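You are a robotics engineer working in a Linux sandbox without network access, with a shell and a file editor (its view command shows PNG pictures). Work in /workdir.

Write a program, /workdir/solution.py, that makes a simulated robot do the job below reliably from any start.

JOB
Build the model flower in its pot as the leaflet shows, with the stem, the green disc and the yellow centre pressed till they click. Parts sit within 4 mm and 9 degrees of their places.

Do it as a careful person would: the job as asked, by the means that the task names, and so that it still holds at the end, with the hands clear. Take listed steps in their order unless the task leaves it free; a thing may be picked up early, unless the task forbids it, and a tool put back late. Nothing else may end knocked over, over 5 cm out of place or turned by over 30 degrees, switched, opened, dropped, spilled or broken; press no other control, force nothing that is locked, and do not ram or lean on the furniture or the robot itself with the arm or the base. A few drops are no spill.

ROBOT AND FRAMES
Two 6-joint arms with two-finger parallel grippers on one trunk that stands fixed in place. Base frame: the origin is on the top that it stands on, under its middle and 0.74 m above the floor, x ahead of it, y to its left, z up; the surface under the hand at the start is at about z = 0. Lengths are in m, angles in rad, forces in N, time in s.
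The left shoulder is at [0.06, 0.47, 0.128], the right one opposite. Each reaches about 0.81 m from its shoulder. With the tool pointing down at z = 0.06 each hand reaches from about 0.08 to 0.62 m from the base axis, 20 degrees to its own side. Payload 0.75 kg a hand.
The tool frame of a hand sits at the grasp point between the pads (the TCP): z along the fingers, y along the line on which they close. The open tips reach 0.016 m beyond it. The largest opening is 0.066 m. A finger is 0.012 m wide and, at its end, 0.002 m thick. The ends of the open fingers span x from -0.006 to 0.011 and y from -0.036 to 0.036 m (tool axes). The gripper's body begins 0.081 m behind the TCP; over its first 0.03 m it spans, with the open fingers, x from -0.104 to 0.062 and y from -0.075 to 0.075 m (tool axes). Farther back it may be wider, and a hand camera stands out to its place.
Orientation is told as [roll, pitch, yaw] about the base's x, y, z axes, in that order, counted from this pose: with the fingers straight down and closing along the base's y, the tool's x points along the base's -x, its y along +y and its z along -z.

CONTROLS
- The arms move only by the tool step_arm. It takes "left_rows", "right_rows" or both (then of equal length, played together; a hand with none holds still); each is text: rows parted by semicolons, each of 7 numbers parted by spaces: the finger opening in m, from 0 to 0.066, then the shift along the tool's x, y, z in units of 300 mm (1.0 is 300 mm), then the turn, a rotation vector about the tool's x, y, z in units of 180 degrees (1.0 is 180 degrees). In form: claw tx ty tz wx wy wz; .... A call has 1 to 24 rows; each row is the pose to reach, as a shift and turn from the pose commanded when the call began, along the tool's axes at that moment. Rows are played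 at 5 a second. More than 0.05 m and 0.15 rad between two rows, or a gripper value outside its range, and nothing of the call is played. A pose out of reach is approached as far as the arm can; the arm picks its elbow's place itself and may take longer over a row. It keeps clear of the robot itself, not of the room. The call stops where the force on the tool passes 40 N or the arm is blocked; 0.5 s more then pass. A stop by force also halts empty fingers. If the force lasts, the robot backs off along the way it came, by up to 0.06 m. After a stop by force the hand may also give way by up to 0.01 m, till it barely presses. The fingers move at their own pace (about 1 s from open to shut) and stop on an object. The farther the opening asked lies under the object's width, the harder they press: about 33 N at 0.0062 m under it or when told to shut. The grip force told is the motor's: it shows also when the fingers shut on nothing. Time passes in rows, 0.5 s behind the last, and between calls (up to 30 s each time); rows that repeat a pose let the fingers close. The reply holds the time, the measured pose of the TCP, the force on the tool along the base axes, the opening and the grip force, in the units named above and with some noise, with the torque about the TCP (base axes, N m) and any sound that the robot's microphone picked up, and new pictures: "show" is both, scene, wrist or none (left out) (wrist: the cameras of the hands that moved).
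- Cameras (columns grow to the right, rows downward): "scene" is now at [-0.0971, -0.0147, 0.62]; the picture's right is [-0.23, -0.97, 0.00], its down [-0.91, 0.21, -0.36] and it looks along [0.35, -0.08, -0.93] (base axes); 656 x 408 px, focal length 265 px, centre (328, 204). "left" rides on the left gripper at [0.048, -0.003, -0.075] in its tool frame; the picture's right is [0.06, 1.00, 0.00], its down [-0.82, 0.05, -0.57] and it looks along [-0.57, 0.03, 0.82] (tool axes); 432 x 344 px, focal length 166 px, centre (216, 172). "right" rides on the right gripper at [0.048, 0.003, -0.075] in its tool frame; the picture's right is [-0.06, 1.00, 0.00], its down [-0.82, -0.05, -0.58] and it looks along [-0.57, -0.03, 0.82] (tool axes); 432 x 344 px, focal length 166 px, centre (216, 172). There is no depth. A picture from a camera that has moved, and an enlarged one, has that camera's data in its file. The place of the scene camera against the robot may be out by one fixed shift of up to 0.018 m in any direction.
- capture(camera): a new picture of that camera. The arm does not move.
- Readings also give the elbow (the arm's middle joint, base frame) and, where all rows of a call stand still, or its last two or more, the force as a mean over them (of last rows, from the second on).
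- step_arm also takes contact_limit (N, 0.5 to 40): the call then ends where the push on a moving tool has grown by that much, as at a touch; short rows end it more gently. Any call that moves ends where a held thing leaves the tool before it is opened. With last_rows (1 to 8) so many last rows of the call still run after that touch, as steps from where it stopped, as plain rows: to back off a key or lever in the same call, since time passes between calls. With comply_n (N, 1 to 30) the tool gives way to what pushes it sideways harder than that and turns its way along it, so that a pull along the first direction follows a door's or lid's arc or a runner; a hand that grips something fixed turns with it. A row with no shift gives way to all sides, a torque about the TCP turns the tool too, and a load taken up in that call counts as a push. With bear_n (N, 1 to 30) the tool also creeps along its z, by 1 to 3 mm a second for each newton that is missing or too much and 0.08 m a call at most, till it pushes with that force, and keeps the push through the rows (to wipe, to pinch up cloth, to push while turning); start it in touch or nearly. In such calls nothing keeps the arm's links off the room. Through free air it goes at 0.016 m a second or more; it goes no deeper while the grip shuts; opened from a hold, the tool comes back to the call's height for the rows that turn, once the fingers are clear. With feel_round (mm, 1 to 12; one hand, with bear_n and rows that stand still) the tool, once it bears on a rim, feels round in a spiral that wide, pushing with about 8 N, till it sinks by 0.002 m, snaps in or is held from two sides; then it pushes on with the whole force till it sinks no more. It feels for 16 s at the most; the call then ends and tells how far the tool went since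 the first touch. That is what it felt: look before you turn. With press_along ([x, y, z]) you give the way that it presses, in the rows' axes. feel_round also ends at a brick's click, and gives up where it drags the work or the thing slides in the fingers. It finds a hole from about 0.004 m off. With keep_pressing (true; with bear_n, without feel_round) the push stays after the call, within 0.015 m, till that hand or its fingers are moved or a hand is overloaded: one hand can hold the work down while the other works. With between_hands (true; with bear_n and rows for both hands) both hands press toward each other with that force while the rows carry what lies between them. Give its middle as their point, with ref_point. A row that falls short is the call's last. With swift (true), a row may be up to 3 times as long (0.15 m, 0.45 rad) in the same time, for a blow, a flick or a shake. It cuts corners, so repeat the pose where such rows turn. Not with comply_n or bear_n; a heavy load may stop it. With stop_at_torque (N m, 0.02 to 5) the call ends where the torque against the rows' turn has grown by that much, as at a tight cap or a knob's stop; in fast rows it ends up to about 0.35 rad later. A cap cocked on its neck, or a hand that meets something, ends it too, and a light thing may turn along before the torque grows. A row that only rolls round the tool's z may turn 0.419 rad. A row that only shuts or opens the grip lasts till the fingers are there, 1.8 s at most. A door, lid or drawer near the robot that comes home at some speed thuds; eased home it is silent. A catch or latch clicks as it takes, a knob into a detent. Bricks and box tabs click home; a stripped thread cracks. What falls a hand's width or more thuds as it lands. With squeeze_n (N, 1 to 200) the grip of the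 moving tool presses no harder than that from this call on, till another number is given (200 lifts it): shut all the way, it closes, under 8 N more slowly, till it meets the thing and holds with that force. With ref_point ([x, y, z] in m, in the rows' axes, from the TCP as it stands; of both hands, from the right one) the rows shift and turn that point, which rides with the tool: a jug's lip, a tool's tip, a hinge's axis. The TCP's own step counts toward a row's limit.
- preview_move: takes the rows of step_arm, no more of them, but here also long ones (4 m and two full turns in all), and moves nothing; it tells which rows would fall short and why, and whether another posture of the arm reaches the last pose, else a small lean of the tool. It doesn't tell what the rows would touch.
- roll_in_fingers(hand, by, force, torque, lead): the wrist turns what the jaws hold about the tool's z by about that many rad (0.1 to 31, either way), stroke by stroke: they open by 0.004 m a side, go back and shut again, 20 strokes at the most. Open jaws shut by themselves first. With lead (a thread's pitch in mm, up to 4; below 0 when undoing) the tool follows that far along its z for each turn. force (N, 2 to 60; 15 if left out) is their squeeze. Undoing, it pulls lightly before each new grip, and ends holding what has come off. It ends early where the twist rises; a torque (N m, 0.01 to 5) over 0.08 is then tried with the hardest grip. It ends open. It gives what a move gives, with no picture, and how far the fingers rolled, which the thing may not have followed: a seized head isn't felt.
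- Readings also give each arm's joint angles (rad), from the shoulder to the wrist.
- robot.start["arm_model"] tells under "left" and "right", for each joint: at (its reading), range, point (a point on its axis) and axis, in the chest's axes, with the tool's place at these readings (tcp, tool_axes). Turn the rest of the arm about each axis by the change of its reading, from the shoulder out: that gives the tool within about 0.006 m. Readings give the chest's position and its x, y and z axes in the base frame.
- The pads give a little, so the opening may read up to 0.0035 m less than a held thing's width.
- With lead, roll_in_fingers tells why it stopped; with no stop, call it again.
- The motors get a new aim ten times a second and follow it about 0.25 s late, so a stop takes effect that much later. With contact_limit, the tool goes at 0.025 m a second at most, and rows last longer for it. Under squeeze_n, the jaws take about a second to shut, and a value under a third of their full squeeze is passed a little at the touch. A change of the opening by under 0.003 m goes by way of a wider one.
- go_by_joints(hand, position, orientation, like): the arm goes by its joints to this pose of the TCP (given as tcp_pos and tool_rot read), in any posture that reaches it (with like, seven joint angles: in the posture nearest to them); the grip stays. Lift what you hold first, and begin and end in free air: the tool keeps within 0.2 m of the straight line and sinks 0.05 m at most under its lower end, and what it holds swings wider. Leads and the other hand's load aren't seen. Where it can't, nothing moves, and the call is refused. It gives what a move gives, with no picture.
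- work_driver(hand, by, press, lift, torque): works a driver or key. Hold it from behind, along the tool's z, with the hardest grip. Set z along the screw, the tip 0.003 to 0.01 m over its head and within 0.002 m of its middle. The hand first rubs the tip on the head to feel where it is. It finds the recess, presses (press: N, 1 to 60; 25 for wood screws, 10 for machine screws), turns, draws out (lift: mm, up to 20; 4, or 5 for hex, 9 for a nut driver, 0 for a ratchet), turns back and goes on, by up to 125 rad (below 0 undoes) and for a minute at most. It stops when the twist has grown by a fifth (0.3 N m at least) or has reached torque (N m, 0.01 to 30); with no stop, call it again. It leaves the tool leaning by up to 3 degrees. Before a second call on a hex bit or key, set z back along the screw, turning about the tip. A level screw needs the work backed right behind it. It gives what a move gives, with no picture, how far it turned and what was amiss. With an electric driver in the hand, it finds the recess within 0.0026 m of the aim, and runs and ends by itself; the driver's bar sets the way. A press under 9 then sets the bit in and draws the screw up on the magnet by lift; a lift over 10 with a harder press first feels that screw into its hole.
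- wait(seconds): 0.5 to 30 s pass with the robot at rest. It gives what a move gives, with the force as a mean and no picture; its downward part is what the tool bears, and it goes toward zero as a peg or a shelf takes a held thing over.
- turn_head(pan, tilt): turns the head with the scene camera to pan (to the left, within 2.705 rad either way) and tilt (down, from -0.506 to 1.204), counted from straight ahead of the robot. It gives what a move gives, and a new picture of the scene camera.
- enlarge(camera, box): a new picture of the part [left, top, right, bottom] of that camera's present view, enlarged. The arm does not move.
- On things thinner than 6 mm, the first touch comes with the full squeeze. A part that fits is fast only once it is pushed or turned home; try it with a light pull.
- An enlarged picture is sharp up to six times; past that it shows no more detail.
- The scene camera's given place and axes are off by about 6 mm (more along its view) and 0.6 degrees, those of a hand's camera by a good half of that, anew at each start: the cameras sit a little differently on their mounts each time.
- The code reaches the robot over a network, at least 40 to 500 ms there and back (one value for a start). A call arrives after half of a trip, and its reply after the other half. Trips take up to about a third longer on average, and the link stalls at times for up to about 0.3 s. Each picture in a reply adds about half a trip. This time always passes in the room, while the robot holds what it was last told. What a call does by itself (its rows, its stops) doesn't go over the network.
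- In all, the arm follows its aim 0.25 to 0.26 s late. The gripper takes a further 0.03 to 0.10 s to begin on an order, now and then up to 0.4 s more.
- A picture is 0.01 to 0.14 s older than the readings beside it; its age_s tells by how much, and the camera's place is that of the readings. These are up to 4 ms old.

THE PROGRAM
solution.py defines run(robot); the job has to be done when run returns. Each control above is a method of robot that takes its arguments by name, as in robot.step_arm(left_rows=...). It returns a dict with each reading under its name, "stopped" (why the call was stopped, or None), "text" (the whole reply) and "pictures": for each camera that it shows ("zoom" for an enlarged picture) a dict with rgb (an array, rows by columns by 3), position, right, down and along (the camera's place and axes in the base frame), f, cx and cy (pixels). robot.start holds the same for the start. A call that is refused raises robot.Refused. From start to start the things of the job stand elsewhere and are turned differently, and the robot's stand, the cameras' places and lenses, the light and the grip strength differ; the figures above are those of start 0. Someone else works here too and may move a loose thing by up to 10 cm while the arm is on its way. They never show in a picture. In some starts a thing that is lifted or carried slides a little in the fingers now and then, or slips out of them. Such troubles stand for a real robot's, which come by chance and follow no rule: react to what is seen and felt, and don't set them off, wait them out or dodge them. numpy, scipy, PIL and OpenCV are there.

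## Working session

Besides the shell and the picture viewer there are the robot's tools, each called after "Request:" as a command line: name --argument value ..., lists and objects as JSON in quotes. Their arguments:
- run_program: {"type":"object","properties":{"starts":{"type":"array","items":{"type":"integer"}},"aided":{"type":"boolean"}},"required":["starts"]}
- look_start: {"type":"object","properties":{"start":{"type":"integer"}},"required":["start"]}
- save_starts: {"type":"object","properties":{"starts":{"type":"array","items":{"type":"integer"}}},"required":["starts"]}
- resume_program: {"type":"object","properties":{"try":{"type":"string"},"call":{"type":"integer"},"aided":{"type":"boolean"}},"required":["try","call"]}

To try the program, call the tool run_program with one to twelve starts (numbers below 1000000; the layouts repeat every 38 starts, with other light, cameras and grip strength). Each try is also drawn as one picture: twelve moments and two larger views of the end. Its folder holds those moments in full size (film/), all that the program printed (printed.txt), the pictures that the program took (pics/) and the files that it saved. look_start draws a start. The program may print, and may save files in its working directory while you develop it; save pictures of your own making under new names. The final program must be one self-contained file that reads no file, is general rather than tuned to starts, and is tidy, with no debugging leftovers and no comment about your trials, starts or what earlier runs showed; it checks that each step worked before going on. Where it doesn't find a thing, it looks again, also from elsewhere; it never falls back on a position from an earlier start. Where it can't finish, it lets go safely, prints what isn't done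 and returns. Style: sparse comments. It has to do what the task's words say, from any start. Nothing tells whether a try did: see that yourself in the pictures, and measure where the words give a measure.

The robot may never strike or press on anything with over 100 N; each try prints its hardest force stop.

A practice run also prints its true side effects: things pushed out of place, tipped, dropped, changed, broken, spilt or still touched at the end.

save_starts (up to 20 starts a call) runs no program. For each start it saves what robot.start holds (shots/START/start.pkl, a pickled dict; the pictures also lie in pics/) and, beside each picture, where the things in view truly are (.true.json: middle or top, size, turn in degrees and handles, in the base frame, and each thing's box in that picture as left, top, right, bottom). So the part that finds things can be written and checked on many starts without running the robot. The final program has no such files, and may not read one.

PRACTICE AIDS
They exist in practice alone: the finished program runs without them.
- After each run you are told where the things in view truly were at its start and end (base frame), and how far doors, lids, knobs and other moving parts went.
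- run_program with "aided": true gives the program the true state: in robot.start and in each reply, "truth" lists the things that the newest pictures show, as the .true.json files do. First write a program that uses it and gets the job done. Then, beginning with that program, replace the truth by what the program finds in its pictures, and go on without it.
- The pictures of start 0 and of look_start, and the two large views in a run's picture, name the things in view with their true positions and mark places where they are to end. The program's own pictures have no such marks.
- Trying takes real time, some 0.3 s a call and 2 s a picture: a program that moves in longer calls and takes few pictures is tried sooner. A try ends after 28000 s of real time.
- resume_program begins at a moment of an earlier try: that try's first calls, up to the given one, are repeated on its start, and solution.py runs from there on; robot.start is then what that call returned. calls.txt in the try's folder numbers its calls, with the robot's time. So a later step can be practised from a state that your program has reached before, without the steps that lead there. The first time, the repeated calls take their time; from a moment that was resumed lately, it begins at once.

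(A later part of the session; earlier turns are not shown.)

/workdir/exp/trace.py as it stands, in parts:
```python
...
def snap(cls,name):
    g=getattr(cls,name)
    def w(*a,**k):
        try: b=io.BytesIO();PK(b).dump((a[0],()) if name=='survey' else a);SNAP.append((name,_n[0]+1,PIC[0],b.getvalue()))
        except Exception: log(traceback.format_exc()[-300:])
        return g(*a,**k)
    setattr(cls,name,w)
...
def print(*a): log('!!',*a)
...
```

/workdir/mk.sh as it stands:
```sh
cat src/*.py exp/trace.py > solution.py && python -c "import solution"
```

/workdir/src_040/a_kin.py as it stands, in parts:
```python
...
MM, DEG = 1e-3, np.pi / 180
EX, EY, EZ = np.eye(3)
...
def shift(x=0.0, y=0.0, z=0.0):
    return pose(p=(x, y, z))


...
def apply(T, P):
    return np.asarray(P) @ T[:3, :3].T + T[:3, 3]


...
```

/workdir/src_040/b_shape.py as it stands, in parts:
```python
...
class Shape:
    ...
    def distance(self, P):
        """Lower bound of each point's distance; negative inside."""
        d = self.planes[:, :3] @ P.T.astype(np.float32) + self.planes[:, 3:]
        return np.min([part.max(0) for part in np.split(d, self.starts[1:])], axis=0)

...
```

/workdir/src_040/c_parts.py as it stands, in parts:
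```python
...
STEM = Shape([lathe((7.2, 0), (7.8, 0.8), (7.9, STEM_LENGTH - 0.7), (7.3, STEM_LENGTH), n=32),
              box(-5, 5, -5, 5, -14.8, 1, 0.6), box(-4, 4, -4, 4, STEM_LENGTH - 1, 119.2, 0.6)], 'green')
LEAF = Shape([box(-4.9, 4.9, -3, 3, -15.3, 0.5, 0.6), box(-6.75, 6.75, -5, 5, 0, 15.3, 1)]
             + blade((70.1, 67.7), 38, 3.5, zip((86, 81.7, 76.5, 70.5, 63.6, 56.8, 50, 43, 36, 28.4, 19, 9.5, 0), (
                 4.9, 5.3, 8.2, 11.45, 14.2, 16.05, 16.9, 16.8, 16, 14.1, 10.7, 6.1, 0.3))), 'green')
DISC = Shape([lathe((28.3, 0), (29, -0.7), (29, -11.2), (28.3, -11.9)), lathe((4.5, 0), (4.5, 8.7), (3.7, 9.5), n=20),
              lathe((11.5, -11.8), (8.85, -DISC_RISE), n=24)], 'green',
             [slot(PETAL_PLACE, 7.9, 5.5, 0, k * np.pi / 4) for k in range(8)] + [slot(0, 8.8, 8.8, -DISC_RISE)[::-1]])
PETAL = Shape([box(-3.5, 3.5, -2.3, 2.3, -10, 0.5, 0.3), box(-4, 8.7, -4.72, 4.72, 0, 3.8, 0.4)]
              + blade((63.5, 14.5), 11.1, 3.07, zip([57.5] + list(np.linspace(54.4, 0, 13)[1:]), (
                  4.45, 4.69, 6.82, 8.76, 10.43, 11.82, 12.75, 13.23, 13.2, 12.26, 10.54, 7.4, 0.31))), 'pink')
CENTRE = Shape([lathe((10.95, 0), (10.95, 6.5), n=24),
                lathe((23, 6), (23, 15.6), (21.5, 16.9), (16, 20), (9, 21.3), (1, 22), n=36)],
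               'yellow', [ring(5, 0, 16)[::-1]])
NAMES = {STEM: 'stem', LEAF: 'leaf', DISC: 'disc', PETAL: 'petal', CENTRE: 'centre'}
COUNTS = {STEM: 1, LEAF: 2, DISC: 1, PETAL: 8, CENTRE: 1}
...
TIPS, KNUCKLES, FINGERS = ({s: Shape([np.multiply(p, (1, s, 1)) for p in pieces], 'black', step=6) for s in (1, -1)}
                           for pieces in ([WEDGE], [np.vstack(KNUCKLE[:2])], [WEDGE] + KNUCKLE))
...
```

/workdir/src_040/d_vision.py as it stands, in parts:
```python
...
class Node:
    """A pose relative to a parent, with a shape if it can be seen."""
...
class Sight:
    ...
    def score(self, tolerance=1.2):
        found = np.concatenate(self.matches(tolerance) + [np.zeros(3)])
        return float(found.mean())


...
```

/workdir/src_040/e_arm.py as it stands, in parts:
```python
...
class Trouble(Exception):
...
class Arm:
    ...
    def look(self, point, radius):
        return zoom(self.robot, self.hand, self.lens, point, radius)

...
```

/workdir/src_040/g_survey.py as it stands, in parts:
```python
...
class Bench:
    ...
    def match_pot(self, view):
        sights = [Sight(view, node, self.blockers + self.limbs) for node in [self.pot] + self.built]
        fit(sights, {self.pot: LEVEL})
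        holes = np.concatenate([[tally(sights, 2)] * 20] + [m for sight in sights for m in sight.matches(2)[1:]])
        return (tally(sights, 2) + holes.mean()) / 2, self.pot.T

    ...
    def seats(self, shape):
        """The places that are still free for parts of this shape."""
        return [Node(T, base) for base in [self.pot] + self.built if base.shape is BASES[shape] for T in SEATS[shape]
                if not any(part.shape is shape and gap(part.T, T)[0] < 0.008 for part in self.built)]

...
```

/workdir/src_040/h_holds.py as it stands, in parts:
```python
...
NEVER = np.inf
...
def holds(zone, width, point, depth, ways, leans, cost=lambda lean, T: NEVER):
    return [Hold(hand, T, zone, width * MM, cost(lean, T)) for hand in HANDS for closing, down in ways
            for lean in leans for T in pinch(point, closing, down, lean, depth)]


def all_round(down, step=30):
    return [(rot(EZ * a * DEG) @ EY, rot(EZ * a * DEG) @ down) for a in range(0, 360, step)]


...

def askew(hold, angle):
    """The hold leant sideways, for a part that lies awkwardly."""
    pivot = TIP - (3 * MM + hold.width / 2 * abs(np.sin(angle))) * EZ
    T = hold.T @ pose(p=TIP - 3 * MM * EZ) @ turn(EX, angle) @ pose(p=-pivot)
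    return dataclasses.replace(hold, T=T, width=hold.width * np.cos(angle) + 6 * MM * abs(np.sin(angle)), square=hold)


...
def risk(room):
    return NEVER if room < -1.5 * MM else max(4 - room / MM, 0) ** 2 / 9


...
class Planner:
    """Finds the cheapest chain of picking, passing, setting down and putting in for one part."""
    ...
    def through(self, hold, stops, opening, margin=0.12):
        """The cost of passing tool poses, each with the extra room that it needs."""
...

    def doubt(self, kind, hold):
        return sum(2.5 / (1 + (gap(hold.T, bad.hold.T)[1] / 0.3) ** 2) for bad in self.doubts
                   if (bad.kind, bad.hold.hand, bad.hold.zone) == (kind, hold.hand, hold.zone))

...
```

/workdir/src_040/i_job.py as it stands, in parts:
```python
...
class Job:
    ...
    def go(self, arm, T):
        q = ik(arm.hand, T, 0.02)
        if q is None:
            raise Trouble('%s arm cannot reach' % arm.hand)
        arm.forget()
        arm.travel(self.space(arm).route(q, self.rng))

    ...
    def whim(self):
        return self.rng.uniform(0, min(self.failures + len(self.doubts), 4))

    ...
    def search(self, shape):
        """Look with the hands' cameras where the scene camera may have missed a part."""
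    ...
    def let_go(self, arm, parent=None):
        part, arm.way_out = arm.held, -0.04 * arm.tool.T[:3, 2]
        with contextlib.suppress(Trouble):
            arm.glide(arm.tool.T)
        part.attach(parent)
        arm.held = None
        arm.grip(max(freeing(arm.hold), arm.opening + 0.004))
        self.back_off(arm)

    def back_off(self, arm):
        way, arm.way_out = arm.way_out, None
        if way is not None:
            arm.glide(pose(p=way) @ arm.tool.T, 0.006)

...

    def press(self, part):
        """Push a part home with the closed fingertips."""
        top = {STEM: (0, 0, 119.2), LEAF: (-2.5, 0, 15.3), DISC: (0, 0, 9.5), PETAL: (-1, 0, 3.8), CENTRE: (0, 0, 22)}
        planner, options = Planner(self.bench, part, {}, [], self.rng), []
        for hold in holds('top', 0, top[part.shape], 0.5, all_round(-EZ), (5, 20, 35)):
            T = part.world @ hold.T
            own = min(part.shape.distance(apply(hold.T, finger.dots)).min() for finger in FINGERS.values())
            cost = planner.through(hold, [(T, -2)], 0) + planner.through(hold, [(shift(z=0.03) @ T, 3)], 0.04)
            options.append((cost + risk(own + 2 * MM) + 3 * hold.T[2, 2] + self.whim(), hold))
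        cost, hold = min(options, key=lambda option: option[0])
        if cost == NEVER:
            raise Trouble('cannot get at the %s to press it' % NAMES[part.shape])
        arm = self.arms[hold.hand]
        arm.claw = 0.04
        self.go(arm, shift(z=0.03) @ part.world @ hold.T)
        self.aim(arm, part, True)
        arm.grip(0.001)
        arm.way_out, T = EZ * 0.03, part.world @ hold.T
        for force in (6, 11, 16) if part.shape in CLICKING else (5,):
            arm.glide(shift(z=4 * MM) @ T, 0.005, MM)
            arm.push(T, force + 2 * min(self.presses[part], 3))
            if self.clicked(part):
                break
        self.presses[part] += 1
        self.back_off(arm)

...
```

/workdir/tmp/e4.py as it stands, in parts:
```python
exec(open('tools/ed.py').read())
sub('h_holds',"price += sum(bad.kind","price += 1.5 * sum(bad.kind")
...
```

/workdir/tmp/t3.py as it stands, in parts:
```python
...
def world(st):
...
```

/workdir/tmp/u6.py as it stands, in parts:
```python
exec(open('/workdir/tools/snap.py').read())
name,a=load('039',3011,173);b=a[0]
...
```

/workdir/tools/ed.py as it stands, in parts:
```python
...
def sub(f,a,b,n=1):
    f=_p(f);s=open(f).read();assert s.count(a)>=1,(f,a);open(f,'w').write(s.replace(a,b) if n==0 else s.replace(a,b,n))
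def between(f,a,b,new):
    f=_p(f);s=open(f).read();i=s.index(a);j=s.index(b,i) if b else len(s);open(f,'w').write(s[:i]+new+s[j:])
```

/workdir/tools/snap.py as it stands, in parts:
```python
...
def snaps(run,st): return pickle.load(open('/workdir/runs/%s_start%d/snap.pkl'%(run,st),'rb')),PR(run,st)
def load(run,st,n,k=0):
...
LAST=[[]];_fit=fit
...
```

```bash
cd /workdir; cat > tmp/e5.py <<'E'
exec(open('tools/ed.py').read())
between('i_job','    def press(self','        self.go(arm, shift(z=0.03) @ part.world','''    def press(self, part):
        """Push a part home with the closed fingertips."""
        harder = 2 * min(self.presses[part], 3)
        self.presses[part] += 1
        hold, opening = Planner(self.bench, part, {}, [], self.rng).pressing(self.whim)
        arm = self.arms[hold.hand]
        arm.claw = opening
''')
sub('i_job','''force + 2 * min(self.presses[part], 3))''','force + harder)')
sub('i_job','''        self.presses[part] += 1
        self.back_off(arm)''','''        self.back_off(arm)''')
sub('h_holds','''

def askew(hold''','''# Where each part is pressed.
TOPS = {STEM: (0, 0, 119.2), LEAF: (-2.5, 0, 15.3), DISC: (0, 0, 9.5), PETAL: (-1, 0, 3.8), CENTRE: (0, 0, 22)}


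def askew(hold''')
sub('h_holds','''    def doubt(self''','''    def pressing(self, whim):
        """The closed fingertips' hold for pressing the part down, and the opening with which to come over it."""
        options = []
        for hold in holds('top', 0, TOPS[self.shape], 0.5, all_round(-EZ), (5, 20, 35, 50)):
            T = self.part.world @ hold.T
            own = min(self.shape.distance(apply(hold.T, finger.dots)).min() for finger in FINGERS.values())
            cost = self.through(hold, [(T, -2)], 0) + risk(own + 2 * MM) + 3 * hold.T[2, 2] + whim()
            options += [(cost + price + self.through(hold, [(shift(z=0.03) @ T, 3)], opening), hold, opening)
                        for opening, price in ((0.04, 0), (0.014, 1.5)) if cost < NEVER]
        cost, *best = min(options, key=lambda option: option[0], default=[NEVER])
        if cost == NEVER:
            raise Trouble('cannot get at the %s to press it' % NAMES[self.shape])
        return best

    def doubt(self''')
E
python3 tmp/e5.py; sed -n '/def secure/,/deciding/p' src/i_job.py; cat > tmp/u8.py <<'E'
import sys
A=sys.argv[1:];sys.argv=sys.argv[:1]
exec(open('tmp/t3.py').read())
for st in range(int(A[0]),38,2):
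    b=world(st);out=[];t0=time.time()
    for sh in COUNTS:
        new=[]
        for k in range(COUNTS[sh]):
            s=b.seats(sh)[0];p=Node(s.T@shift(z=.003),s.parent,sh);b.built.append(p);new.append(p)
        b.loose=[p for p in b.loose if p.shape is not sh]
        r=[]
        for p in new:
            pl=Planner(b,p,{},[],rng)
            try:
                h,o=pl.pressing(lambda:0);r.append('%d%s'%(round(np.arccos(-h.T[2,2])/DEG),'n' if o<.02 else ''))
            except Trouble: r.append('FAIL')
        out.append(NAMES[sh][0].upper()+':'+','.join(r))
    print(st,'t%.0f'%(time.time()-t0),' '.join(out),flush=True)
E
(python3 tmp/u8.py 0 & python3 tmp/u8.py 1; wait) | sort -n
```

```text
    def secure(self, part):
        """Look again at a part that may stand proud, and press it if it does."""
        bench = self.bench
        seat = Node(min(SEATS[part.shape], key=lambda T: gap(T, part.T)[1]), part.parent)
        arm = min(bench.arms, key=lambda arm: self.whim() - SIDE[arm.hand] * seat.world[1, 0] / 4)
        self.face(arm, part, seat)
        views = [eye.look(part.middle, 0.09) for eye in (arm, bench)]
        lock_on([(views[0], bench.built[::-1] + [bench.pot], arm.fingers)], arm.tool, bench.blockers + bench.limbs,
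                0.035, 0.5 * arm.trust())
        if not self.sits(views, part, seat):
            bench.built.remove(part)
            raise Trouble('the %s did not stay in' % NAMES[part.shape])
        if part in bench.proud:
            self.park(arm)
            self.press(part)
            part.T[:3, 3] = seat.T[:3, 3] + EZ * MM

    def press(self, part):
        """Push a part home with the closed fingertips."""
        harder = 2 * min(self.presses[part], 3)
        self.presses[part] += 1
        hold, opening = Planner(self.bench, part, {}, [], self.rng).pressing(self.whim)
        arm = self.arms[hold.hand]
        arm.claw = opening
        self.go(arm, shift(z=0.03) @ part.world @ hold.T)
        self.aim(arm, part, True)
        arm.grip(0.001)
        arm.way_out, T = EZ * 0.03, part.world @ hold.T
        for force in (6, 11, 16) if part.shape in CLICKING else (5,):
            arm.glide(shift(z=4 * MM) @ T, 0.005, MM)
            arm.push(T, force + harder)
            if self.clicked(part):
                break
        self.back_off(arm)

    # ------------------------------------------------------------ deciding
0 t3 S:20 L:35,35 D:20 P:20,20,20,20,20,35,20,20 C:20
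1 t4 S:20 L:35,35 D:20 P:20,20,20,20,20,20,20,5 C:20
2 t2 S:20 L:50n,35 D:20 P:20,20,20,20,20,20,20,20 C:20
3 t2 S:20 L:35,35 D:20 P:20,20,20,20,20,20,20,20 C:20
4 t3 S:5 L:35,35 D:5 P:20,20,20,5,5,5,5,20 C:20
5 t3 S:20 L:35,35 D:20 P:20,20,20,20,20,5,20,20 C:20
6 t3 S:20 L:35,35 D:20 P:20,20,20,20,20,20,20,20 C:20
7 t3 S:5 L:35,35 D:20 P:5,5,20,20,20,20,20,5 C:20
8 t2 S:20 L:35,50n D:20 P:20,20,20,35,35,20,20,20 C:20
9 t2 S:20 L:35,35 D:20 P:20,20,20,20,35,35,20,20 C:35
10 t2 S:20 L:35,35 D:35 P:35,35,35,35,35,20,20,20 C:35
11 t2 S:20 L:35,50n D:20 P:20,20,20,20,20,20,20,20 C:20
12 t3 S:5 L:35,35 D:20 P:5,20,20,20,20,20,20,5 C:20
13 t3 S:5 L:35,35 D:5 P:5,5,5,5,5,20,20,20 C:20
14 t2 S:20 L:35,35 D:20 P:20,20,20,20,20,20,20,20 C:20
15 t3 S:5 L:35,20 D:5 P:5,5,5,5,5,5,5,5 C:5
16 t3 S:5 L:35,35 D:5 P:5,5,5,5,5,5,5,5 C:5
17 t3 S:5 L:35,35 D:5 P:5,20,20,20,5,5,5,5 C:5
18 t2 S:5 L:35,35 D:20 P:5,5,20,20,20,20,20,5 C:20
19 t3 S:5 L:35,35 D:5 P:20,20,5,5,5,5,5,20 C:20
20 t2 S:20 L:35,50n D:35 P:35,20,20,35,35,35,35,35 C:35
21 t3 S:5 L:35,35 D:5 P:5,5,5,5,5,5,5,5 C:5
22 t3 S:5 L:35,20 D:20 P:5,5,5,20,20,20,20,20 C:20
23 t2 S:20 L:35,35 D:20 P:20,20,20,20,20,20,20,20 C:20
24 t2 S:5 L:35,35 D:20 P:20,20,20,5,5,20,20,20 C:20
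25 t2 S:5 L:35,35 D:20 P:20,20,5,5,5,5,20,20 C:20
26 t2 S:5 L:35,20 D:5 P:5,5,20,20,20,5,5,5 C:20
27 t2 S:5 L:35,35 D:20 P:5,5,20,20,20,20,5,5 C:20
28 t2 S:20 L:35,35 D:35 P:20,35,35,35,35,35,20,20 C:35
29 t3 S:5 L:35,20 D:5 P:5,5,5,5,5,5,5,5 C:5
30 t2 S:5 L:35,35 D:20 P:20,20,20,5,5,20,20,20 C:20
31 t3 S:5 L:35,35 D:5 P:5,5,5,5,5,5,5,5 C:5
32 t3 S:5 L:35,35 D:5 P:5,5,5,5,5,5,5,5 C:5
33 t2 S:5 L:35,35 D:5 P:5,5,5,5,5,5,5,5 C:5
34 t2 S:5 L:35,35 D:20 P:20,20,20,5,5,20,20,20 C:20
35 t2 S:5 L:35,35 D:20 P:5,5,5,20,20,20,20,20 C:20
36 t2 S:20 L:35,35 D:20 P:20,20,20,20,20,20,20,20 C:20
37 t2 S:5 L:35,35 D:20 P:20,20,20,20,5,5,20,20 C:20
```

```bash
cd /workdir; cat > tmp/u9.py <<'E'
exec(open('/workdir/tools/snap.py').read())
import re
D=sorted(glob.glob('runs/03[789]_start*/snap.pkl')+glob.glob('runs/04*_start*/snap.pkl'))
for f in D[int(sys.argv[1])::2]:
    run,st=re.search(r'(\d+)_start(\d+)',f).groups();st=int(st)
    S,r=snaps(run,st);out=[]
    for s in [s for s in S if s[0]=='survey'][1::3]:
        name,a=load(run,st,s[1]);b=a[0]
        b.robot.i+=3
        v=b.look(b.pot.middle+EZ*.05,.13);m=b.match_pot(v)[0];out.append('%d:%.2f/%.2f'%(len(b.built),m,LAST[0][0].score(2)))
    print(run,st,' '.join(out).replace('0.','.'),flush=True);snaps.cache_clear()
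E
(python3 tmp/u9.py 0 & python3 tmp/u9.py 1; wait) | sort
```

```text
037 1010 1:.92/.87 3:.75/.74 6:.89/.73 7:.91/.78 8:.89/.75 11:.86/.71 13:.91/.65
037 2012 1:.92/.88 4:.95/.79 7:.93/.73 9:.85/.69 10:.88/.75 12:.81/.76
037 2013 1:.91/.85 3:.89/.73 6:.87/.63 8:.80/.63 10:.82/.69 12:.81/.55
037 2016 1:.89/.82 3:.86/.77 6:.89/.67 9:.89/.66 12:.81/.62
037 2018 1:.89/.82 2:.89/.83 5:.90/.68 6:.88/.66 9:.86/.66 12:.85/.70 13:.83/.62
037 2033 1:.90/.83 1:.90/.84 3:.91/.80 6:.87/.68 7:.86/.78 10:.94/.85 11:.92/.59 13:.86/.47
037 2045 1:.91/.86 3:.83/.73 6:.87/.68 8:.85/.62 9:.82/.70 11:.78/.67
037 2052 1:.90/.82 4:.89/.74 7:.86/.59 10:.84/.57 13:.80/.53
038 1001 1:.88/.79 3:.89/.82 6:.91/.67 9:.91/.67 11:.89/.70 11:.90/.79 13:.86/.62
038 2032 1:.88/.80 2:.90/.78 2:.90/.77 2:.90/.78 2:.90/.78 2:.90/.78
038 2046 1:.89/.83 3:.89/.80 6:.91/.67 9:.90/.67 11:.91/.66
038 2057 1:.92/.86 3:.92/.87 6:.83/.72 9:.90/.67 11:.84/.73 11:.91/.75 12:.87/.69
038 2080 1:.89/.83 3:.88/.72 6:.91/.61 7:.92/.66 10:.81/.59 13:.88/.57
038 2082 1:.91/.88 3:.88/.82 6:.89/.70 9:.86/.66 10:.86/.70 11:.82/.65 13:.88/.68
038 2093 1:.90/.84 3:.84/.78 5:.92/.65 8:.91/.59 9:.92/.67 11:.90/.68 11:.90/.69 11:.90/.69 11:.90/.69 11:.91/.69 11:.90/.69
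038 68 1:.90/.86 3:.87/.75 5:.94/.72 8:.92/.70 9:.91/.69 11:.84/.67 12:.85/.79
039 2032 1:.88/.80 2:.91/.82 4:.91/.74 6:.92/.68 9:.89/.67 11:.88/.63 12:.88/.69
039 2093 1:.90/.84 4:.92/.64 7:.92/.63 10:.92/.64 12:.90/.64
039 3007 1:.90/.83 4:.94/.69 5:.95/.72 8:.88/.64 11:.85/.68 12:.86/.81
039 3010 1:.92/.87 3:.92/.87 6:.90/.72 9:.88/.73 11:.85/.71
039 3011 1:.92/.87 3:.84/.68 6:.91/.74 9:.88/.63 11:.89/.66 12:.81/.64 11:.68/.63 11:.68/.63 11:.68/.63
039 3012 1:.89/.81 3:.87/.78 6:.90/.70 7:.90/.77 9:.85/.69 10:.84/.68 11:.84/.71 12:.87/.62
039 3015 1:.90/.84 1:.90/.85 3:.85/.81 6:.89/.72 9:.87/.72 11:.84/.71
039 3017 0:.91/.89 2:.90/.84 5:.94/.72 8:.91/.68 9:.91/.70 11:.90/.65 13:.86/.63
039 3032 1:.90/.84 3:.86/.78 6:.88/.69 9:.84/.65 11:.83/.66 12:.83/.75
039 3034 1:.89/.86 3:.87/.78 6:.90/.68 9:.88/.64 11:.86/.62
040 3011 1:.92/.87 3:.84/.68 6:.93/.72 7:.93/.71 10:.90/.69 12:.89/.70
040 3042 1:.91/.86 3:.85/.82 5:.89/.69 8:.81/.69 11:.77/.70 12:.75/.71
040 3046 1:.91/.86 3:.88/.79 6:.84/.59 9:.85/.57 11:.83/.56
040 3051 1:.91/.88 2:.90/.84 3:.91/.86 3:.90/.84 3:.91/.87 3:.90/.85
040 3059 1:.94/.91 2:.91/.80 5:.94/.68 8:.92/.64 9:.95/.86 11:.89/.56 13:.86/.51
040 3061 1:.90/.84 2:.86/.68 4:.93/.64 7:.91/.63 10:.90/.57 13:.84/.70
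040 3062 1:.90/.85 3:.92/.83 6:.92/.71 9:.90/.64 10:.93/.86 11:.93/.87
040 3065 1:.93/.89 4:.94/.75 7:.93/.65 9:.91/.64 10:.91/.63 12:.89/.63
040 3066 1:.91/.86 4:.93/.72 7:.91/.70 10:.89/.69 11:.86/.67
040 3075 1:.91/.85 2:.91/.81 5:.88/.65 7:.84/.65 10:.85/.65 12:.83/.82
040 3076 1:.92/.85 3:.85/.60 6:.94/.62 7:.93/.63 8:.93/.66 10:.92/.66 13:.88/.61
040 3077 1:.91/.85 3:.89/.83 5:.86/.60 7:.91/.74 10:.88/.55 13:.83/.58
```

```bash
cd /workdir && awk 'length>120' src/*.py; sh mk.sh; wc -l src/*.py solution.py; ls; python3 -c "import ast;ast.parse(open('solution.py').read())"
```

```text
   154 src/a_kin.py
    78 src/b_shape.py
    75 src/c_parts.py
   389 src/d_vision.py
   205 src/e_arm.py
   124 src/f_plan.py
   318 src/g_survey.py
   302 src/h_holds.py
   562 src/i_job.py
  2326 solution.py
  4533 total
exp
mk.sh
pics
runs
shots
solution.py
src
src_023
src_025
src_026
src_027
src_029
src_031
src_037
src_038
src_040
start0
tmp
tools
```

```bash
cd /workdir && cat src/i_job.py
```

```text
# ---------------------------------------------------------------- the job

# Height of the mouth above the seat, and the elevation from which the other hand watches it.
MOUTH = {STEM: (0, 28), LEAF: (0, 28), DISC: (-0.023, 5), PETAL: (0, 28), CENTRE: (0.004, 10)}
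PECK = 2.5 * MM
SLIPS = (EY, 12), (EY, 28), (EX, 20), (EY, 50), (EX, 45), (EY, 75), (EX, 80)


def over(seat, part, height, aside=(0, 0)):
    """The tool pose that holds the part above its seat."""
    return seat.world @ shift(*aside, height) @ inv(part.T)


def foot_of(part, seat):
    return apply(inv(seat.world) @ part.world, EZ * part.shape.low[2])[:2]


class Job:
    def __init__(self, robot):
        self.rng = np.random.default_rng(0)
        self.arms = {hand: Arm(robot, hand, self.heard) for hand in HANDS}
        self.bench = Bench(robot, list(self.arms.values()))
        self.clicks, self.doubts, self.step, self.failures = 0, [], None, 0
        self.presses = collections.Counter()

    def heard(self, reply):
        sounds = ' '.join(line for line in reply['text'].splitlines() if line.startswith('heard'))
        self.clicks = max(self.clicks + sounds.count('snap') + sounds.count('click') - sounds.count('pop'), 0)
        for arm in self.arms.values():
            arm.note(reply)

    def clicked(self, part):
        """Whether the part and those under it have all clicked, and none has popped out again."""
        return part.shape in CLICKING[:self.clicks]

    def other(self, arm):
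        return self.arms[OTHER[arm.hand]]

    def space(self, arm, more=()):
        other = self.other(arm)
        return Space(arm, self.bench.things + other.body + other.load + list(more), self.bench.wall)

    def sights(self, views, nodes):
        return [Sight(view, node, self.bench.blockers + self.bench.limbs) for view in views for node in nodes]

    # ------------------------------------------------------------ moving

    def go(self, arm, T):
        q = ik(arm.hand, T, 0.02)
        if q is None:
            raise Trouble('%s arm cannot reach' % arm.hand)
        arm.forget()
        arm.travel(self.space(arm).route(q, self.rng))

    def park(self, arm):
        T = pose(DOWN, (0.28, 0.52 * SIDE[arm.hand], 0.28))
        if max(gap(arm.read, T)) > 0.05:
            self.go(arm, T)

    def post(self, arm, marks, blockers, elevation, distances, avoid, ghosts=()):
        """Bring the hand's camera to where it sees the marks."""
        arm.claw = FULL_OPEN
        options = self.space(arm, ghosts).lookouts(marks, blockers, elevation, distances, avoid, self.whim)
        for q in itertools.islice(options, 4):
            try:
                route = self.space(arm).route(q, self.rng)
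            except Trouble:
                continue
            arm.forget()
            return arm.travel(route)
        raise Trouble('no place for the %s hand to look from' % arm.hand)

    def whim(self):
        return self.rng.uniform(0, min(self.failures + len(self.doubts), 4))

    # ------------------------------------------------------------ looking

    def from_above(self):
        """The table as each hand's camera in turn sees it from high up."""
        for arm in self.arms.values():
            self.go(arm, pose(DOWN, (0.14, 0.17 * SIDE[arm.hand], 0.29)))
            top = arm.overview().overhead()
            self.park(arm)
            yield top

    def take_stock(self):
        bench = self.bench
        for arm in sorted(bench.arms, key=lambda arm: -SIDE[arm.hand] * arm.read[1, 3]):
            self.park(arm)
        bench.survey(self.from_above())
        doubtful = bench.proud + [part for part in bench.built if part.shape in CLICKING][-1:]
        bench.proud = [part for part in bench.built if part in doubtful and not self.clicked(part)]

    def search(self, shape):
        """Look with the hands' cameras where the scene camera may have missed a part."""
        bench = self.bench
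        x, y, _ = bench.pot.middle
        places = [(x + 0.09, y), (x, y), (0.55, 0.3), (0.55, -0.3), (0.3, 0.3), (0.3, -0.3), (0.02, 0.2), (0.02, -0.2)]
        for (x, y), arm in itertools.product(places, self.arms.values()):
            if y * SIDE[arm.hand] < -0.15:
                continue
            try:
                self.post(arm, box(-20, 20, -20, 20, 10, 30) * MM + (x, y, 0), bench.blockers, 50, (0.24, 0.3), [EX])
            except Trouble:
                continue
            view = arm.overview()
            lock_on([(view, [bench.pot] + bench.boards + bench.built + bench.loose, arm.fingers)], arm.tool,
                    bench.blockers + arm.fingers, 0.03, arm.trust())
            bench.discover(view, arm.look, arm.fingers)
            self.park(arm)
            if any(part.shape is shape for part in bench.loose):
                return
        raise Trouble('cannot find a %s' % NAMES[shape])

    def inspect(self, part):
        """Look at a loose part from two sides to learn just how it lies."""
        bench, shots = self.bench, []
        scene = bench.look(part.middle, part.shape.radius + 0.035)
        avoid = [unit(bench.scene.eye.world[:3, 3] - part.middle)]
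        if part.shape in (PETAL, LEAF):
            avoid.append(unit(part.world[:3, 0] * [1, 1, 0]))
        marks = apply(part.world, part.shape.dots[::len(part.shape.dots) // 20]) + EZ * 0.003
        for arm in sorted(self.arms.values(), key=lambda arm: -SIDE[arm.hand] * part.middle[1]):
            while len(shots) < 2:
                try:
                    self.post(arm, marks, [node for node in bench.blockers if node is not part], 45, (0.16, 0.2), avoid)
                except Trouble:
                    self.park(arm)
                    break
                shots.append(arm.snapshot(part.middle, part.shape.radius + 0.04))
                avoid.append(unit(arm.eye.world[:3, 3] - part.middle))
        if not shots or bench.pin_down(part, scene, shots) < 0.36:
            bench.loose = [n for n in bench.loose if norm(n.middle - marks.mean(0)) > 0.08 and n is not part]
            raise Trouble('the %s is not where it was' % NAMES[part.shape])

    def refit(self, sights, free, arms, reaches):
        """Fit the free nodes together with the arms' tools, which stay near their readings."""
        pot = self.bench.pot
        prior = {pot: upright(pot.T[:3, 3] * [1, 1, 0], yaw_of(pot.T)), **{arm.tool: arm.read for arm in arms}}
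        fit(sights, {**free, **{arm.tool: arm.trust() for arm in arms}}, reaches, prior)
        for arm in arms:
            arm.adopt()

    def aim(self, arm, part, first=False):
        """Learn where the tool is against the part that it approaches."""
        bench = self.bench
        view = arm.look(part.middle, part.shape.radius + (0.03 if first else 0.01))
        nodes = [part] + [node for node in bench.built + [bench.pot] if part in bench.built and node is not part]
        sights = self.sights([view], nodes)
        if first:
            lock_on([(view, nodes, arm.fingers)], arm.tool, bench.blockers + bench.limbs, 0.03, 0.5 * arm.trust())
        weights = slack(2, 3) if part is self.other(arm).held else slack(1, 0.4)
        self.refit(sights, {part: weights}, [arm], (10, 6, 4, 3))
        if tally(sights) < 0.4:
            raise Trouble('the %s is not where it was' % NAMES[part.shape])

    def find_load(self, arm, views=None):
        """See how the part sits in the fingers; gives whether that was made out."""
        part = arm.held
        if arm.opening < 0.8 * MM:
            raise Trouble('the %s slipped out' % NAMES[part.shape])
        views = views or [eye.look(part.middle, part.shape.radius + 0.02) for eye in (arm, self.bench)]
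        sights = self.sights(views, [part])
        unknown = best = 0.33, part.T, arm.tool.T
        for axis, angle in [(EY, 0)] + [(axis, s * angle) for axis, angle in SLIPS for s in (1, -1)]:
            part.T, arm.tool.T = pose(p=TIP) @ turn(axis, angle * DEG) @ pose(p=-TIP) @ unknown[1], unknown[2]
            self.refit(sights, {part: slack(3, 4)}, [arm], (24, 14, 8, 5, 3))
            best = max(best, (tally(sights) - abs(angle) ** 0.5 / 60, part.T, arm.tool.T), key=lambda b: b[0])
            if best[0] > 0.7:
                break
        _, part.T, arm.tool.T = best
        arm.adopt()
        return best is not unknown

    def check_load(self, arm):
        name = NAMES[arm.held.shape]
        if not self.find_load(arm):
            self.lay_aside(arm)
            raise Trouble('the %s sat badly in the fingers' % name)

    def views_of(self, arm, part, point, radius):
        both = norm(part.middle - point) / 2 + max(part.shape.radius, 0.04)
        return [self.other(arm).look(point, radius), self.bench.look(point, radius),
                arm.look((part.middle + point) / 2, both)]

    def adjust(self, views, part, seat, weights):
        """Fit the part, the flower and the hands to all the pictures; gives for each whether it bears that out."""
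        pot = self.bench.pot
        landmarks = [node for node in self.bench.built if node.shape is not LEAF and node is not part] + [pot]
        own, marks = self.sights(views, [part]), [self.sights([view], landmarks) for view in views]
        free = {seat.parent: slack([0.3, 0.3, 1], [0.3, 0.3, 1]), pot: slack([1.5, 1.5, 0.7], [0.3, 0.3, 1]),
                part: weights, **{node: slack(0.3, 1) for node in landmarks if node.shape is PETAL}}
        self.refit(own + sum(marks, []), free, self.bench.arms, (16, 10, 6, 4, 3))
        seen = tally(own) > 0.4 and max(sight.score() for sight in own[:2]) > 0.4
        return [seen and (tally(group) > 0.3 or edge_count(group) < 40) for group in marks]

    def watch(self, arm, seat, afresh=False):
        """Where the held part is against its seat, from the other hand's, the scene and its own camera."""
        def agreed():
            return all(self.adjust(views, part, seat, slack(2, 3))[::2])

        part, other, bench = arm.held, self.other(arm), self.bench
        point = seat.world[:3, 3] + EZ * (MOUTH[part.shape][0] + (0.025 if afresh else 0.01))
        views = self.views_of(arm, part, point, 0.1 if afresh else 0.06)
        if not afresh:
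            return inv(seat.world) @ part.world if agreed() else self.watch(arm, seat, True)
        blockers, flower, hand = bench.blockers + bench.limbs, bench.built[::-1] + [bench.pot], arm.fingers + [part]
        alike = [node for node in bench.built + bench.loose if node.shape.tint == part.shape.tint]
        fit(self.sights(views[2:], [part]), {part: slack(3, 2)}, (20, 12, 6, 3))
        lock_on([(views[0], flower, other.fingers + hand)], other.tool, blockers, 0.035, 0.5 * other.trust())
        lock_on([(view, [part], arm.fingers + alike) for view in views[:2]] + [(views[2], flower, hand)],
                arm.tool, blockers, 0.02, 0.5 * arm.trust())
        if not (agreed() or self.find_load(arm, views) and agreed()):
            raise Trouble('cannot see the %s over its place' % NAMES[part.shape])
        return inv(seat.world) @ part.world

    def face(self, arm, part, seat, ghosts=((),)):
        """Bring the hand's camera to where it sees into the seat from the side, past the other arm's ghosts."""
        mouth, elevation = MOUTH[part.shape]
        avoid = [unit(self.bench.scene.eye.world[:3, 3] - seat.world[:3, 3])]
        if part.shape not in CLICKING:
            avoid.append(0.8 * seat.world[:3, 0])
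        blockers = [n for n in self.bench.built if n is not part and (n.shape in (LEAF, PETAL) or part.shape is LEAF)]
        self.post(arm, apply(seat.world, box(-4, 4, -4, 4, 2, 8) * MM + EZ * mouth), [*ghosts[0], *blockers],
                  elevation, (0.19, 0.25), avoid, [node for ghost in ghosts for node in ghost])

    def sits(self, views, part, seat):
        """Whether a part that was let go is seen in its seat; if it is right down it is no longer proud."""
        part.T = seat.T @ shift(z=1.5 * MM)
        seen = self.adjust(views, part, seat, slack(3, 5))[0]
        D = inv(seat.world) @ part.world
        if not seen or norm(D[:2, 3]) > 5 * MM or D[2, 3] > ENTRY[part.shape] - 2 * MM:
            part.T = seat.T.copy()
            return False
        leeway = 1 + 0.25 * self.presses[part]
        down = D[2, 3] < 2.2 * MM * leeway and tilt_of(D) < 8.5 * DEG * leeway
        if down and (part.shape not in CLICKING or self.presses[part] > 2):
            self.bench.proud.remove(part)
            if part.shape in CLICKING:
                self.clicks = CLICKING.index(part.shape) + 1
                print('The %s is pressed down, but no click was heard.' % NAMES[part.shape])
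        return True

    # ------------------------------------------------------------ handling

    def take(self, arm, part, hold, opening):
        def at(back):
            return part.world @ hold.T @ shift(z=-back)

        def approach(back, step, within=None):
            arm.glide(at(back), step, within)
            self.aim(arm, part)
            return gap(arm.tool.T, at(back))[0]

        arm.claw = opening
        self.go(arm, at(STANDOFF))
        self.aim(arm, part, True)
        arm.way_out = -0.04 * at(0)[:3, 2]
        if approach(0.02, 0.012, 1.4 * MM) > 2 * MM:
            approach(0.02, 0.012, MM)
        miss = approach(0, 0.005)
        if 1.2 * MM < miss < 6 * MM:
            miss = approach(0, 0.005, 0.8 * MM)
        if miss > 6 * MM:
            raise Trouble('the %s hand cannot get at the %s' % (arm.hand, NAMES[part.shape]))
        if miss < 2 * MM and part in self.bench.loose:
            arm.learn()
        arm.grip(0)
        # A part that twists in the grip may wedge or drop, so that is borne only when nothing else has worked.
        twisted = arm.opening < hold.width - 4.5 * MM and self.failures < 5
        if twisted or not 0.8 * MM < arm.opening < hold.width + 4 * MM:
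            arm.grip(opening)
            raise Trouble('the %s hand missed the %s' % (arm.hand, NAMES[part.shape]))
        arm.way_out = None

    def pick(self, part, step):
        arm = self.arms[step.hold.hand]
        self.park(self.other(arm))
        self.take(arm, part, step.hold, step.where)
        self.bench.loose.remove(part)
        part.attach(arm.tool)
        part.T = inv(step.hold.shut.T) @ step.hold.T @ part.T
        arm.held, arm.hold, arm.way_out = part, step.hold.shut, EZ * LIFT
        arm.glide(shift(z=LIFT) @ arm.tool.T, 0.005)
        arm.way_out = None

    def let_go(self, arm, parent=None):
        part, arm.way_out = arm.held, -0.04 * arm.tool.T[:3, 2]
        with contextlib.suppress(Trouble):
            arm.glide(arm.tool.T)
        part.attach(parent)
        arm.held = None
        arm.grip(max(freeing(arm.hold), arm.opening + 0.004))
        self.back_off(arm)

    def back_off(self, arm):
        way, arm.way_out = arm.way_out, None
        if way is not None:
            arm.glide(pose(p=way) @ arm.tool.T, 0.006)

    def hand_over(self, giver, step):
        taker, part = self.other(giver), giver.held
        self.park(taker)
        self.go(giver, step.where @ inv(part.T))
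        planned = part.T
        self.check_load(giver)
        if max(np.divide(gap(planned, part.T), (7 * MM, 10 * DEG))) > 1:
            raise Trouble('the %s turned in the fingers' % NAMES[part.shape])
        self.take(taker, part, step.hold, min(step.hold.width + 0.015, FULL_OPEN))
        taker.held, taker.hold = part, step.hold
        self.let_go(giver, taker.tool)
        self.park(giver)

    def set_down(self, arm, where):
        part = arm.held
        self.park(self.other(arm))
        self.go(arm, shift(z=0.04) @ where @ inv(part.T))
        self.find_load(arm)
        arm.way_out = EZ * LIFT
        arm.glide(where @ inv(part.T), 0.005)
        self.bench.loose.append(part)
        self.let_go(arm)

    def find_socket(self, arm):
        """Show the disc's underside to the scene camera to learn how its square socket lies."""
        disc, eye, space, options = arm.held, self.bench.scene.eye.world[:3, 3], self.space(arm), []
        for _ in range(3000):
            p = self.rng.uniform((0.1, -0.05, 0.28), (0.3, 0.25, 0.45)) * [1, SIDE[arm.hand], 1]
            off = self.rng.uniform(-0.6, 0.6, 3) * [1, 1, 0]
            R = Rotation.align_vectors([p - eye], [EZ])[0].as_matrix() @ rot(off) @ rot(EZ * self.rng.uniform(0, 7))
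            q = ik(arm.hand, pose(R, p) @ inv(disc.T), 0.1)
            if q is not None:
                options.append((2 * norm(off) + 0.3 * norm(q - arm.q) + 5 * p[2], q))
        for _, q in sorted(options, key=lambda option: option[0]):
            if space.room(q) > 0.025:
                self.go(arm, fk(arm.hand, q))
                break
        view = self.bench.look(disc.middle, 0.06)
        lock_on([(view, [disc], [])], arm.tool, arm.fingers, 0.025, 0.3 * arm.trust())
        sights, before, scores = self.sights([view], [disc]), disc.T, []
        for angle in (0, np.pi / 4):
            disc.T = before @ turn(EZ, angle)
            fit(sights, {disc: slack(2, 4)}, (6, 4, 3))
            scores.append(sum(m.mean() for m in sights[0].matches()[1:]))
        disc.T = before @ turn(EZ, np.pi / 4 * np.argmax(scores))
        if abs(scores[0] - scores[1]) < 0.15:
            raise Trouble("cannot make out the disc's socket")

    def insert(self, arm, seat):
        part, entry = arm.held, ENTRY[arm.held.shape]
        self.park(self.other(arm))
        self.go(arm, over(seat, part, entry + HOVER))
        poses = over(seat, part, entry + 3 * MM), over(seat, part, 0), over(seat, part, 0) @ shift(z=-0.04)
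        joints = [ik(arm.hand, T, 0) for T in poses] + [arm.q]
        self.face(self.other(arm), part, seat, [arm.ghost(q, freeing(arm.hold)) for q in joints if q is not None])
        self.watch(arm, seat, True)
        arm.way_out = EZ * (entry + 0.015)
        self.clicks = min(self.clicks, sum(node.shape in CLICKING for node in self.bench.built))
        self.enter(arm, seat)
        for each in self.arms.values():
            each.learn()
        if not self.clicked(part):
            self.send_home(arm, seat)
        self.leave(arm, seat)

    def line_up(self, arm, seat):
        part = arm.held
        for _ in range(3):
            arm.glide(over(seat, part, ENTRY[part.shape] + PECK), 0.005, 0.8 * MM)
            D = self.watch(arm, seat)
            if norm(foot_of(part, seat)) < 1.2 * MM and norm(rotvec(D)) < 3 * DEG:
                break

    def enter(self, arm, seat):
        """Set the part lightly on its hole until it sinks in."""
        part, entry, drift = arm.held, ENTRY[arm.held.shape], np.zeros(2)
        for attempt in range(12):
            spot = self.rng.normal(0, 0.1 * MM * attempt, 2) * (attempt % 3 > 0)
            if attempt:
                arm.glide(over(seat, part, entry + PECK, spot - drift), 0.002)
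            if attempt % 3 == 0:
                self.line_up(arm, seat)
            arm.push(over(seat, part, entry - PECK, spot - drift), 5)
            if self.clicked(part) or self.watch(arm, seat)[2, 3] < entry - PECK:
                return
            drift += 0.6 * np.clip(foot_of(part, seat) - spot, -1.5 * MM, 1.5 * MM)
        raise Trouble('the %s would not go in' % NAMES[part.shape])

    def send_home(self, arm, seat):
        """Push the part in as far as the fingers may follow it."""
        part, space = arm.held, self.space(arm)
        for height in np.arange(0, ENTRY[part.shape] - 5 * MM, MM):
            if space.hand_room(over(seat, part, height), arm.opening) > -2 * MM:
                break
        arm.push(over(seat, part, height), 9 if part.shape in CLICKING else 2)
        if not self.clicked(part) and self.watch(arm, seat)[2, 3] > ENTRY[part.shape] - 3.5 * MM:
            raise Trouble('the %s sticks' % NAMES[part.shape])

    def leave(self, arm, seat):
        part = arm.held
        self.bench.built.append(part)
        self.bench.proud.append(part)
        self.let_go(arm, seat.parent)
        part.T = seat.T.copy()
        if not self.clicked(part):
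            self.sits(self.views_of(arm, part, part.middle, 0.08), part, seat)

    def secure(self, part):
        """Look again at a part that may stand proud, and press it if it does."""
        bench = self.bench
        seat = Node(min(SEATS[part.shape], key=lambda T: gap(T, part.T)[1]), part.parent)
        arm = min(bench.arms, key=lambda arm: self.whim() - SIDE[arm.hand] * seat.world[1, 0] / 4)
        self.face(arm, part, seat)
        views = [eye.look(part.middle, 0.09) for eye in (arm, bench)]
        lock_on([(views[0], bench.built[::-1] + [bench.pot], arm.fingers)], arm.tool, bench.blockers + bench.limbs,
                0.035, 0.5 * arm.trust())
        if not self.sits(views, part, seat):
            bench.built.remove(part)
            raise Trouble('the %s did not stay in' % NAMES[part.shape])
        if part in bench.proud:
            self.park(arm)
            self.press(part)
            part.T[:3, 3] = seat.T[:3, 3] + EZ * MM

    def press(self, part):
        """Push a part home with the closed fingertips."""
        harder = 2 * min(self.presses[part], 3)
        self.presses[part] += 1
        hold, opening = Planner(self.bench, part, {}, [], self.rng).pressing(self.whim)
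        arm = self.arms[hold.hand]
        arm.claw = opening
        self.go(arm, shift(z=0.03) @ part.world @ hold.T)
        self.aim(arm, part, True)
        arm.grip(0.001)
        arm.way_out, T = EZ * 0.03, part.world @ hold.T
        for force in (6, 11, 16) if part.shape in CLICKING else (5,):
            arm.glide(shift(z=4 * MM) @ T, 0.005, MM)
            arm.push(T, force + harder)
            if self.clicked(part):
                break
        self.back_off(arm)

    # ------------------------------------------------------------ deciding

    def choose(self, shape):
        """The next part, and its seats priced so that the other parts keep those that suit them."""
        bench = self.bench
        if not any(part.shape is shape for part in bench.loose):
            self.search(shape)
        parts, seats = [part for part in bench.loose if part.shape is shape], bench.seats(shape)
        if COUNTS[shape] == 1:
            return parts[0], None
        ways = [hold for hold in HOLDS[shape] if hold.cost < NEVER]
        planners = [Planner(bench, part, {}, [], self.rng) for part in parts]
        picks = np.array([[planner.pick(hold, planner.part.world)[0] for hold in ways] for planner in planners])
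        puts = np.array([[planners[0].insertion(hold, seat.world) for seat in seats] for hold in ways])
        costs = np.minimum((picks[:, :, None] + puts).min(1), 8)
        # What lies by the pot is harder to get at once the flower spreads over it.
        costs += [[6 * ramp(norm((part.middle - bench.pot.middle)[:2]), 0.1, 0.16)] for part in parts]
        row, column = min(zip(*linear_sum_assignment(costs)), key=lambda pair: costs[pair] + self.whim())
        return parts[row], seats[column]

    def next_step(self, part, wanted, held=None):
        seats = {seat: 2.0 * bool(wanted and gap(seat.T, wanted.T)[0] > MM) for seat in self.bench.seats(part.shape)}
        self.step = Planner(self.bench, part, seats, self.doubts, self.rng).plan(held)[0]
        return self.step

    def advance(self, shape):
        """Bring one part of this shape to its seat, or to a better place on the table."""
        wanted = None
        if not any(arm.held for arm in self.arms.values()):
            part, wanted = self.choose(shape)
            self.inspect(part)
            self.pick(part, self.next_step(part, wanted))
        for arm in filter(lambda arm: arm.held, self.bench.arms * 4):
            self.check_load(arm)
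            if arm.held.shape is DISC and arm.hold.cost < NEVER:
                self.find_socket(arm)
            step = self.next_step(arm.held, wanted, dataclasses.replace(arm.hold, T=inv(arm.held.T)))
            if step.kind == 'pass':
                self.hand_over(arm, step)
            elif step.kind == 'rest':
                self.set_down(arm, step.where)
                self.doubts.append(step)
            elif step.kind == 'aside':
                self.lay_aside(arm)
            else:
                self.insert(arm, step.where)

    def lay_aside(self, arm):
        """Put down whatever the hand holds, however it hangs."""
        part, planner = arm.held, Planner(self.bench, arm.held, {}, [], self.rng)
        for spot in planner.spots:
            T = pose(rot(EZ * yaw_of(spot)) @ DOWN, apply(spot, part.shape.middle))
            T[2, 3] += lowest(spot, part.shape) + 2 * MM - min(lowest(T @ part.T, part.shape), apply(T, TIP)[2])
            if (planner.through(arm.hold, [(T, 0), (shift(z=0.04) @ T, 15)], freeing(arm.hold)) < 2.5
                    and planner.spaces[arm.hand].with_base.room(T @ part.T, part.shape) > 0):
                return self.set_down(arm, T @ part.T)
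        raise Trouble('no room to put the %s down' % NAMES[part.shape])

    def recover(self, give_up):
        for arm in self.arms.values():
            if arm.held:
                arm.grip(0)
                if arm.opening < 0.8 * MM:
                    arm.held = None
            self.back_off(arm)
        for arm in self.arms.values():
            if arm.held and give_up:
                self.lay_aside(arm)

    def undone(self):
        built = [part.shape for part in self.bench.built if part not in self.bench.proud]
        return [shape for shape, count in COUNTS.items() for _ in range(count - built.count(shape))]

    def calibrate(self):
        for arm in self.arms.values():
            arm.resync()
            self.park(arm)
            arm.calibrate()
        self.bench.calibrate()

    def build(self):
        fewest, rounds = len(self.undone()), 0
        while rounds < 16:
            rounds, self.step = rounds + 1, None
            try:
                if not self.bench.furnished:
                    self.calibrate()
                self.recover(self.failures % 3 == 2)
                self.take_stock()
                if not self.undone():
                    return
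                if self.bench.proud and not any(arm.held for arm in self.bench.arms):
                    self.secure(self.bench.proud[0])
                else:
                    self.advance(self.undone()[0])
                self.failures = 0
            except (Trouble, self.bench.robot.Refused) as trouble:
                print('Setback: %s.' % trouble)
                self.failures += 1
                self.doubts += [self.step] if self.step else []
            if len(self.undone()) < fewest:
                fewest, rounds, self.doubts = len(self.undone()), 0, []

    def withdraw(self):
        self.recover(True)
        for arm in self.arms.values():
            self.park(arm)


def run(robot):
    job = Job(robot)
    for stage in (job.build, job.withdraw):
        try:
            stage()
        except Exception as trouble:
            print('Stopped: %s.' % trouble)
    undone = ', '.join(NAMES[shape] for shape in job.undone())
    print('Not done: %s.' % undone if undone else 'The flower is built.')
```

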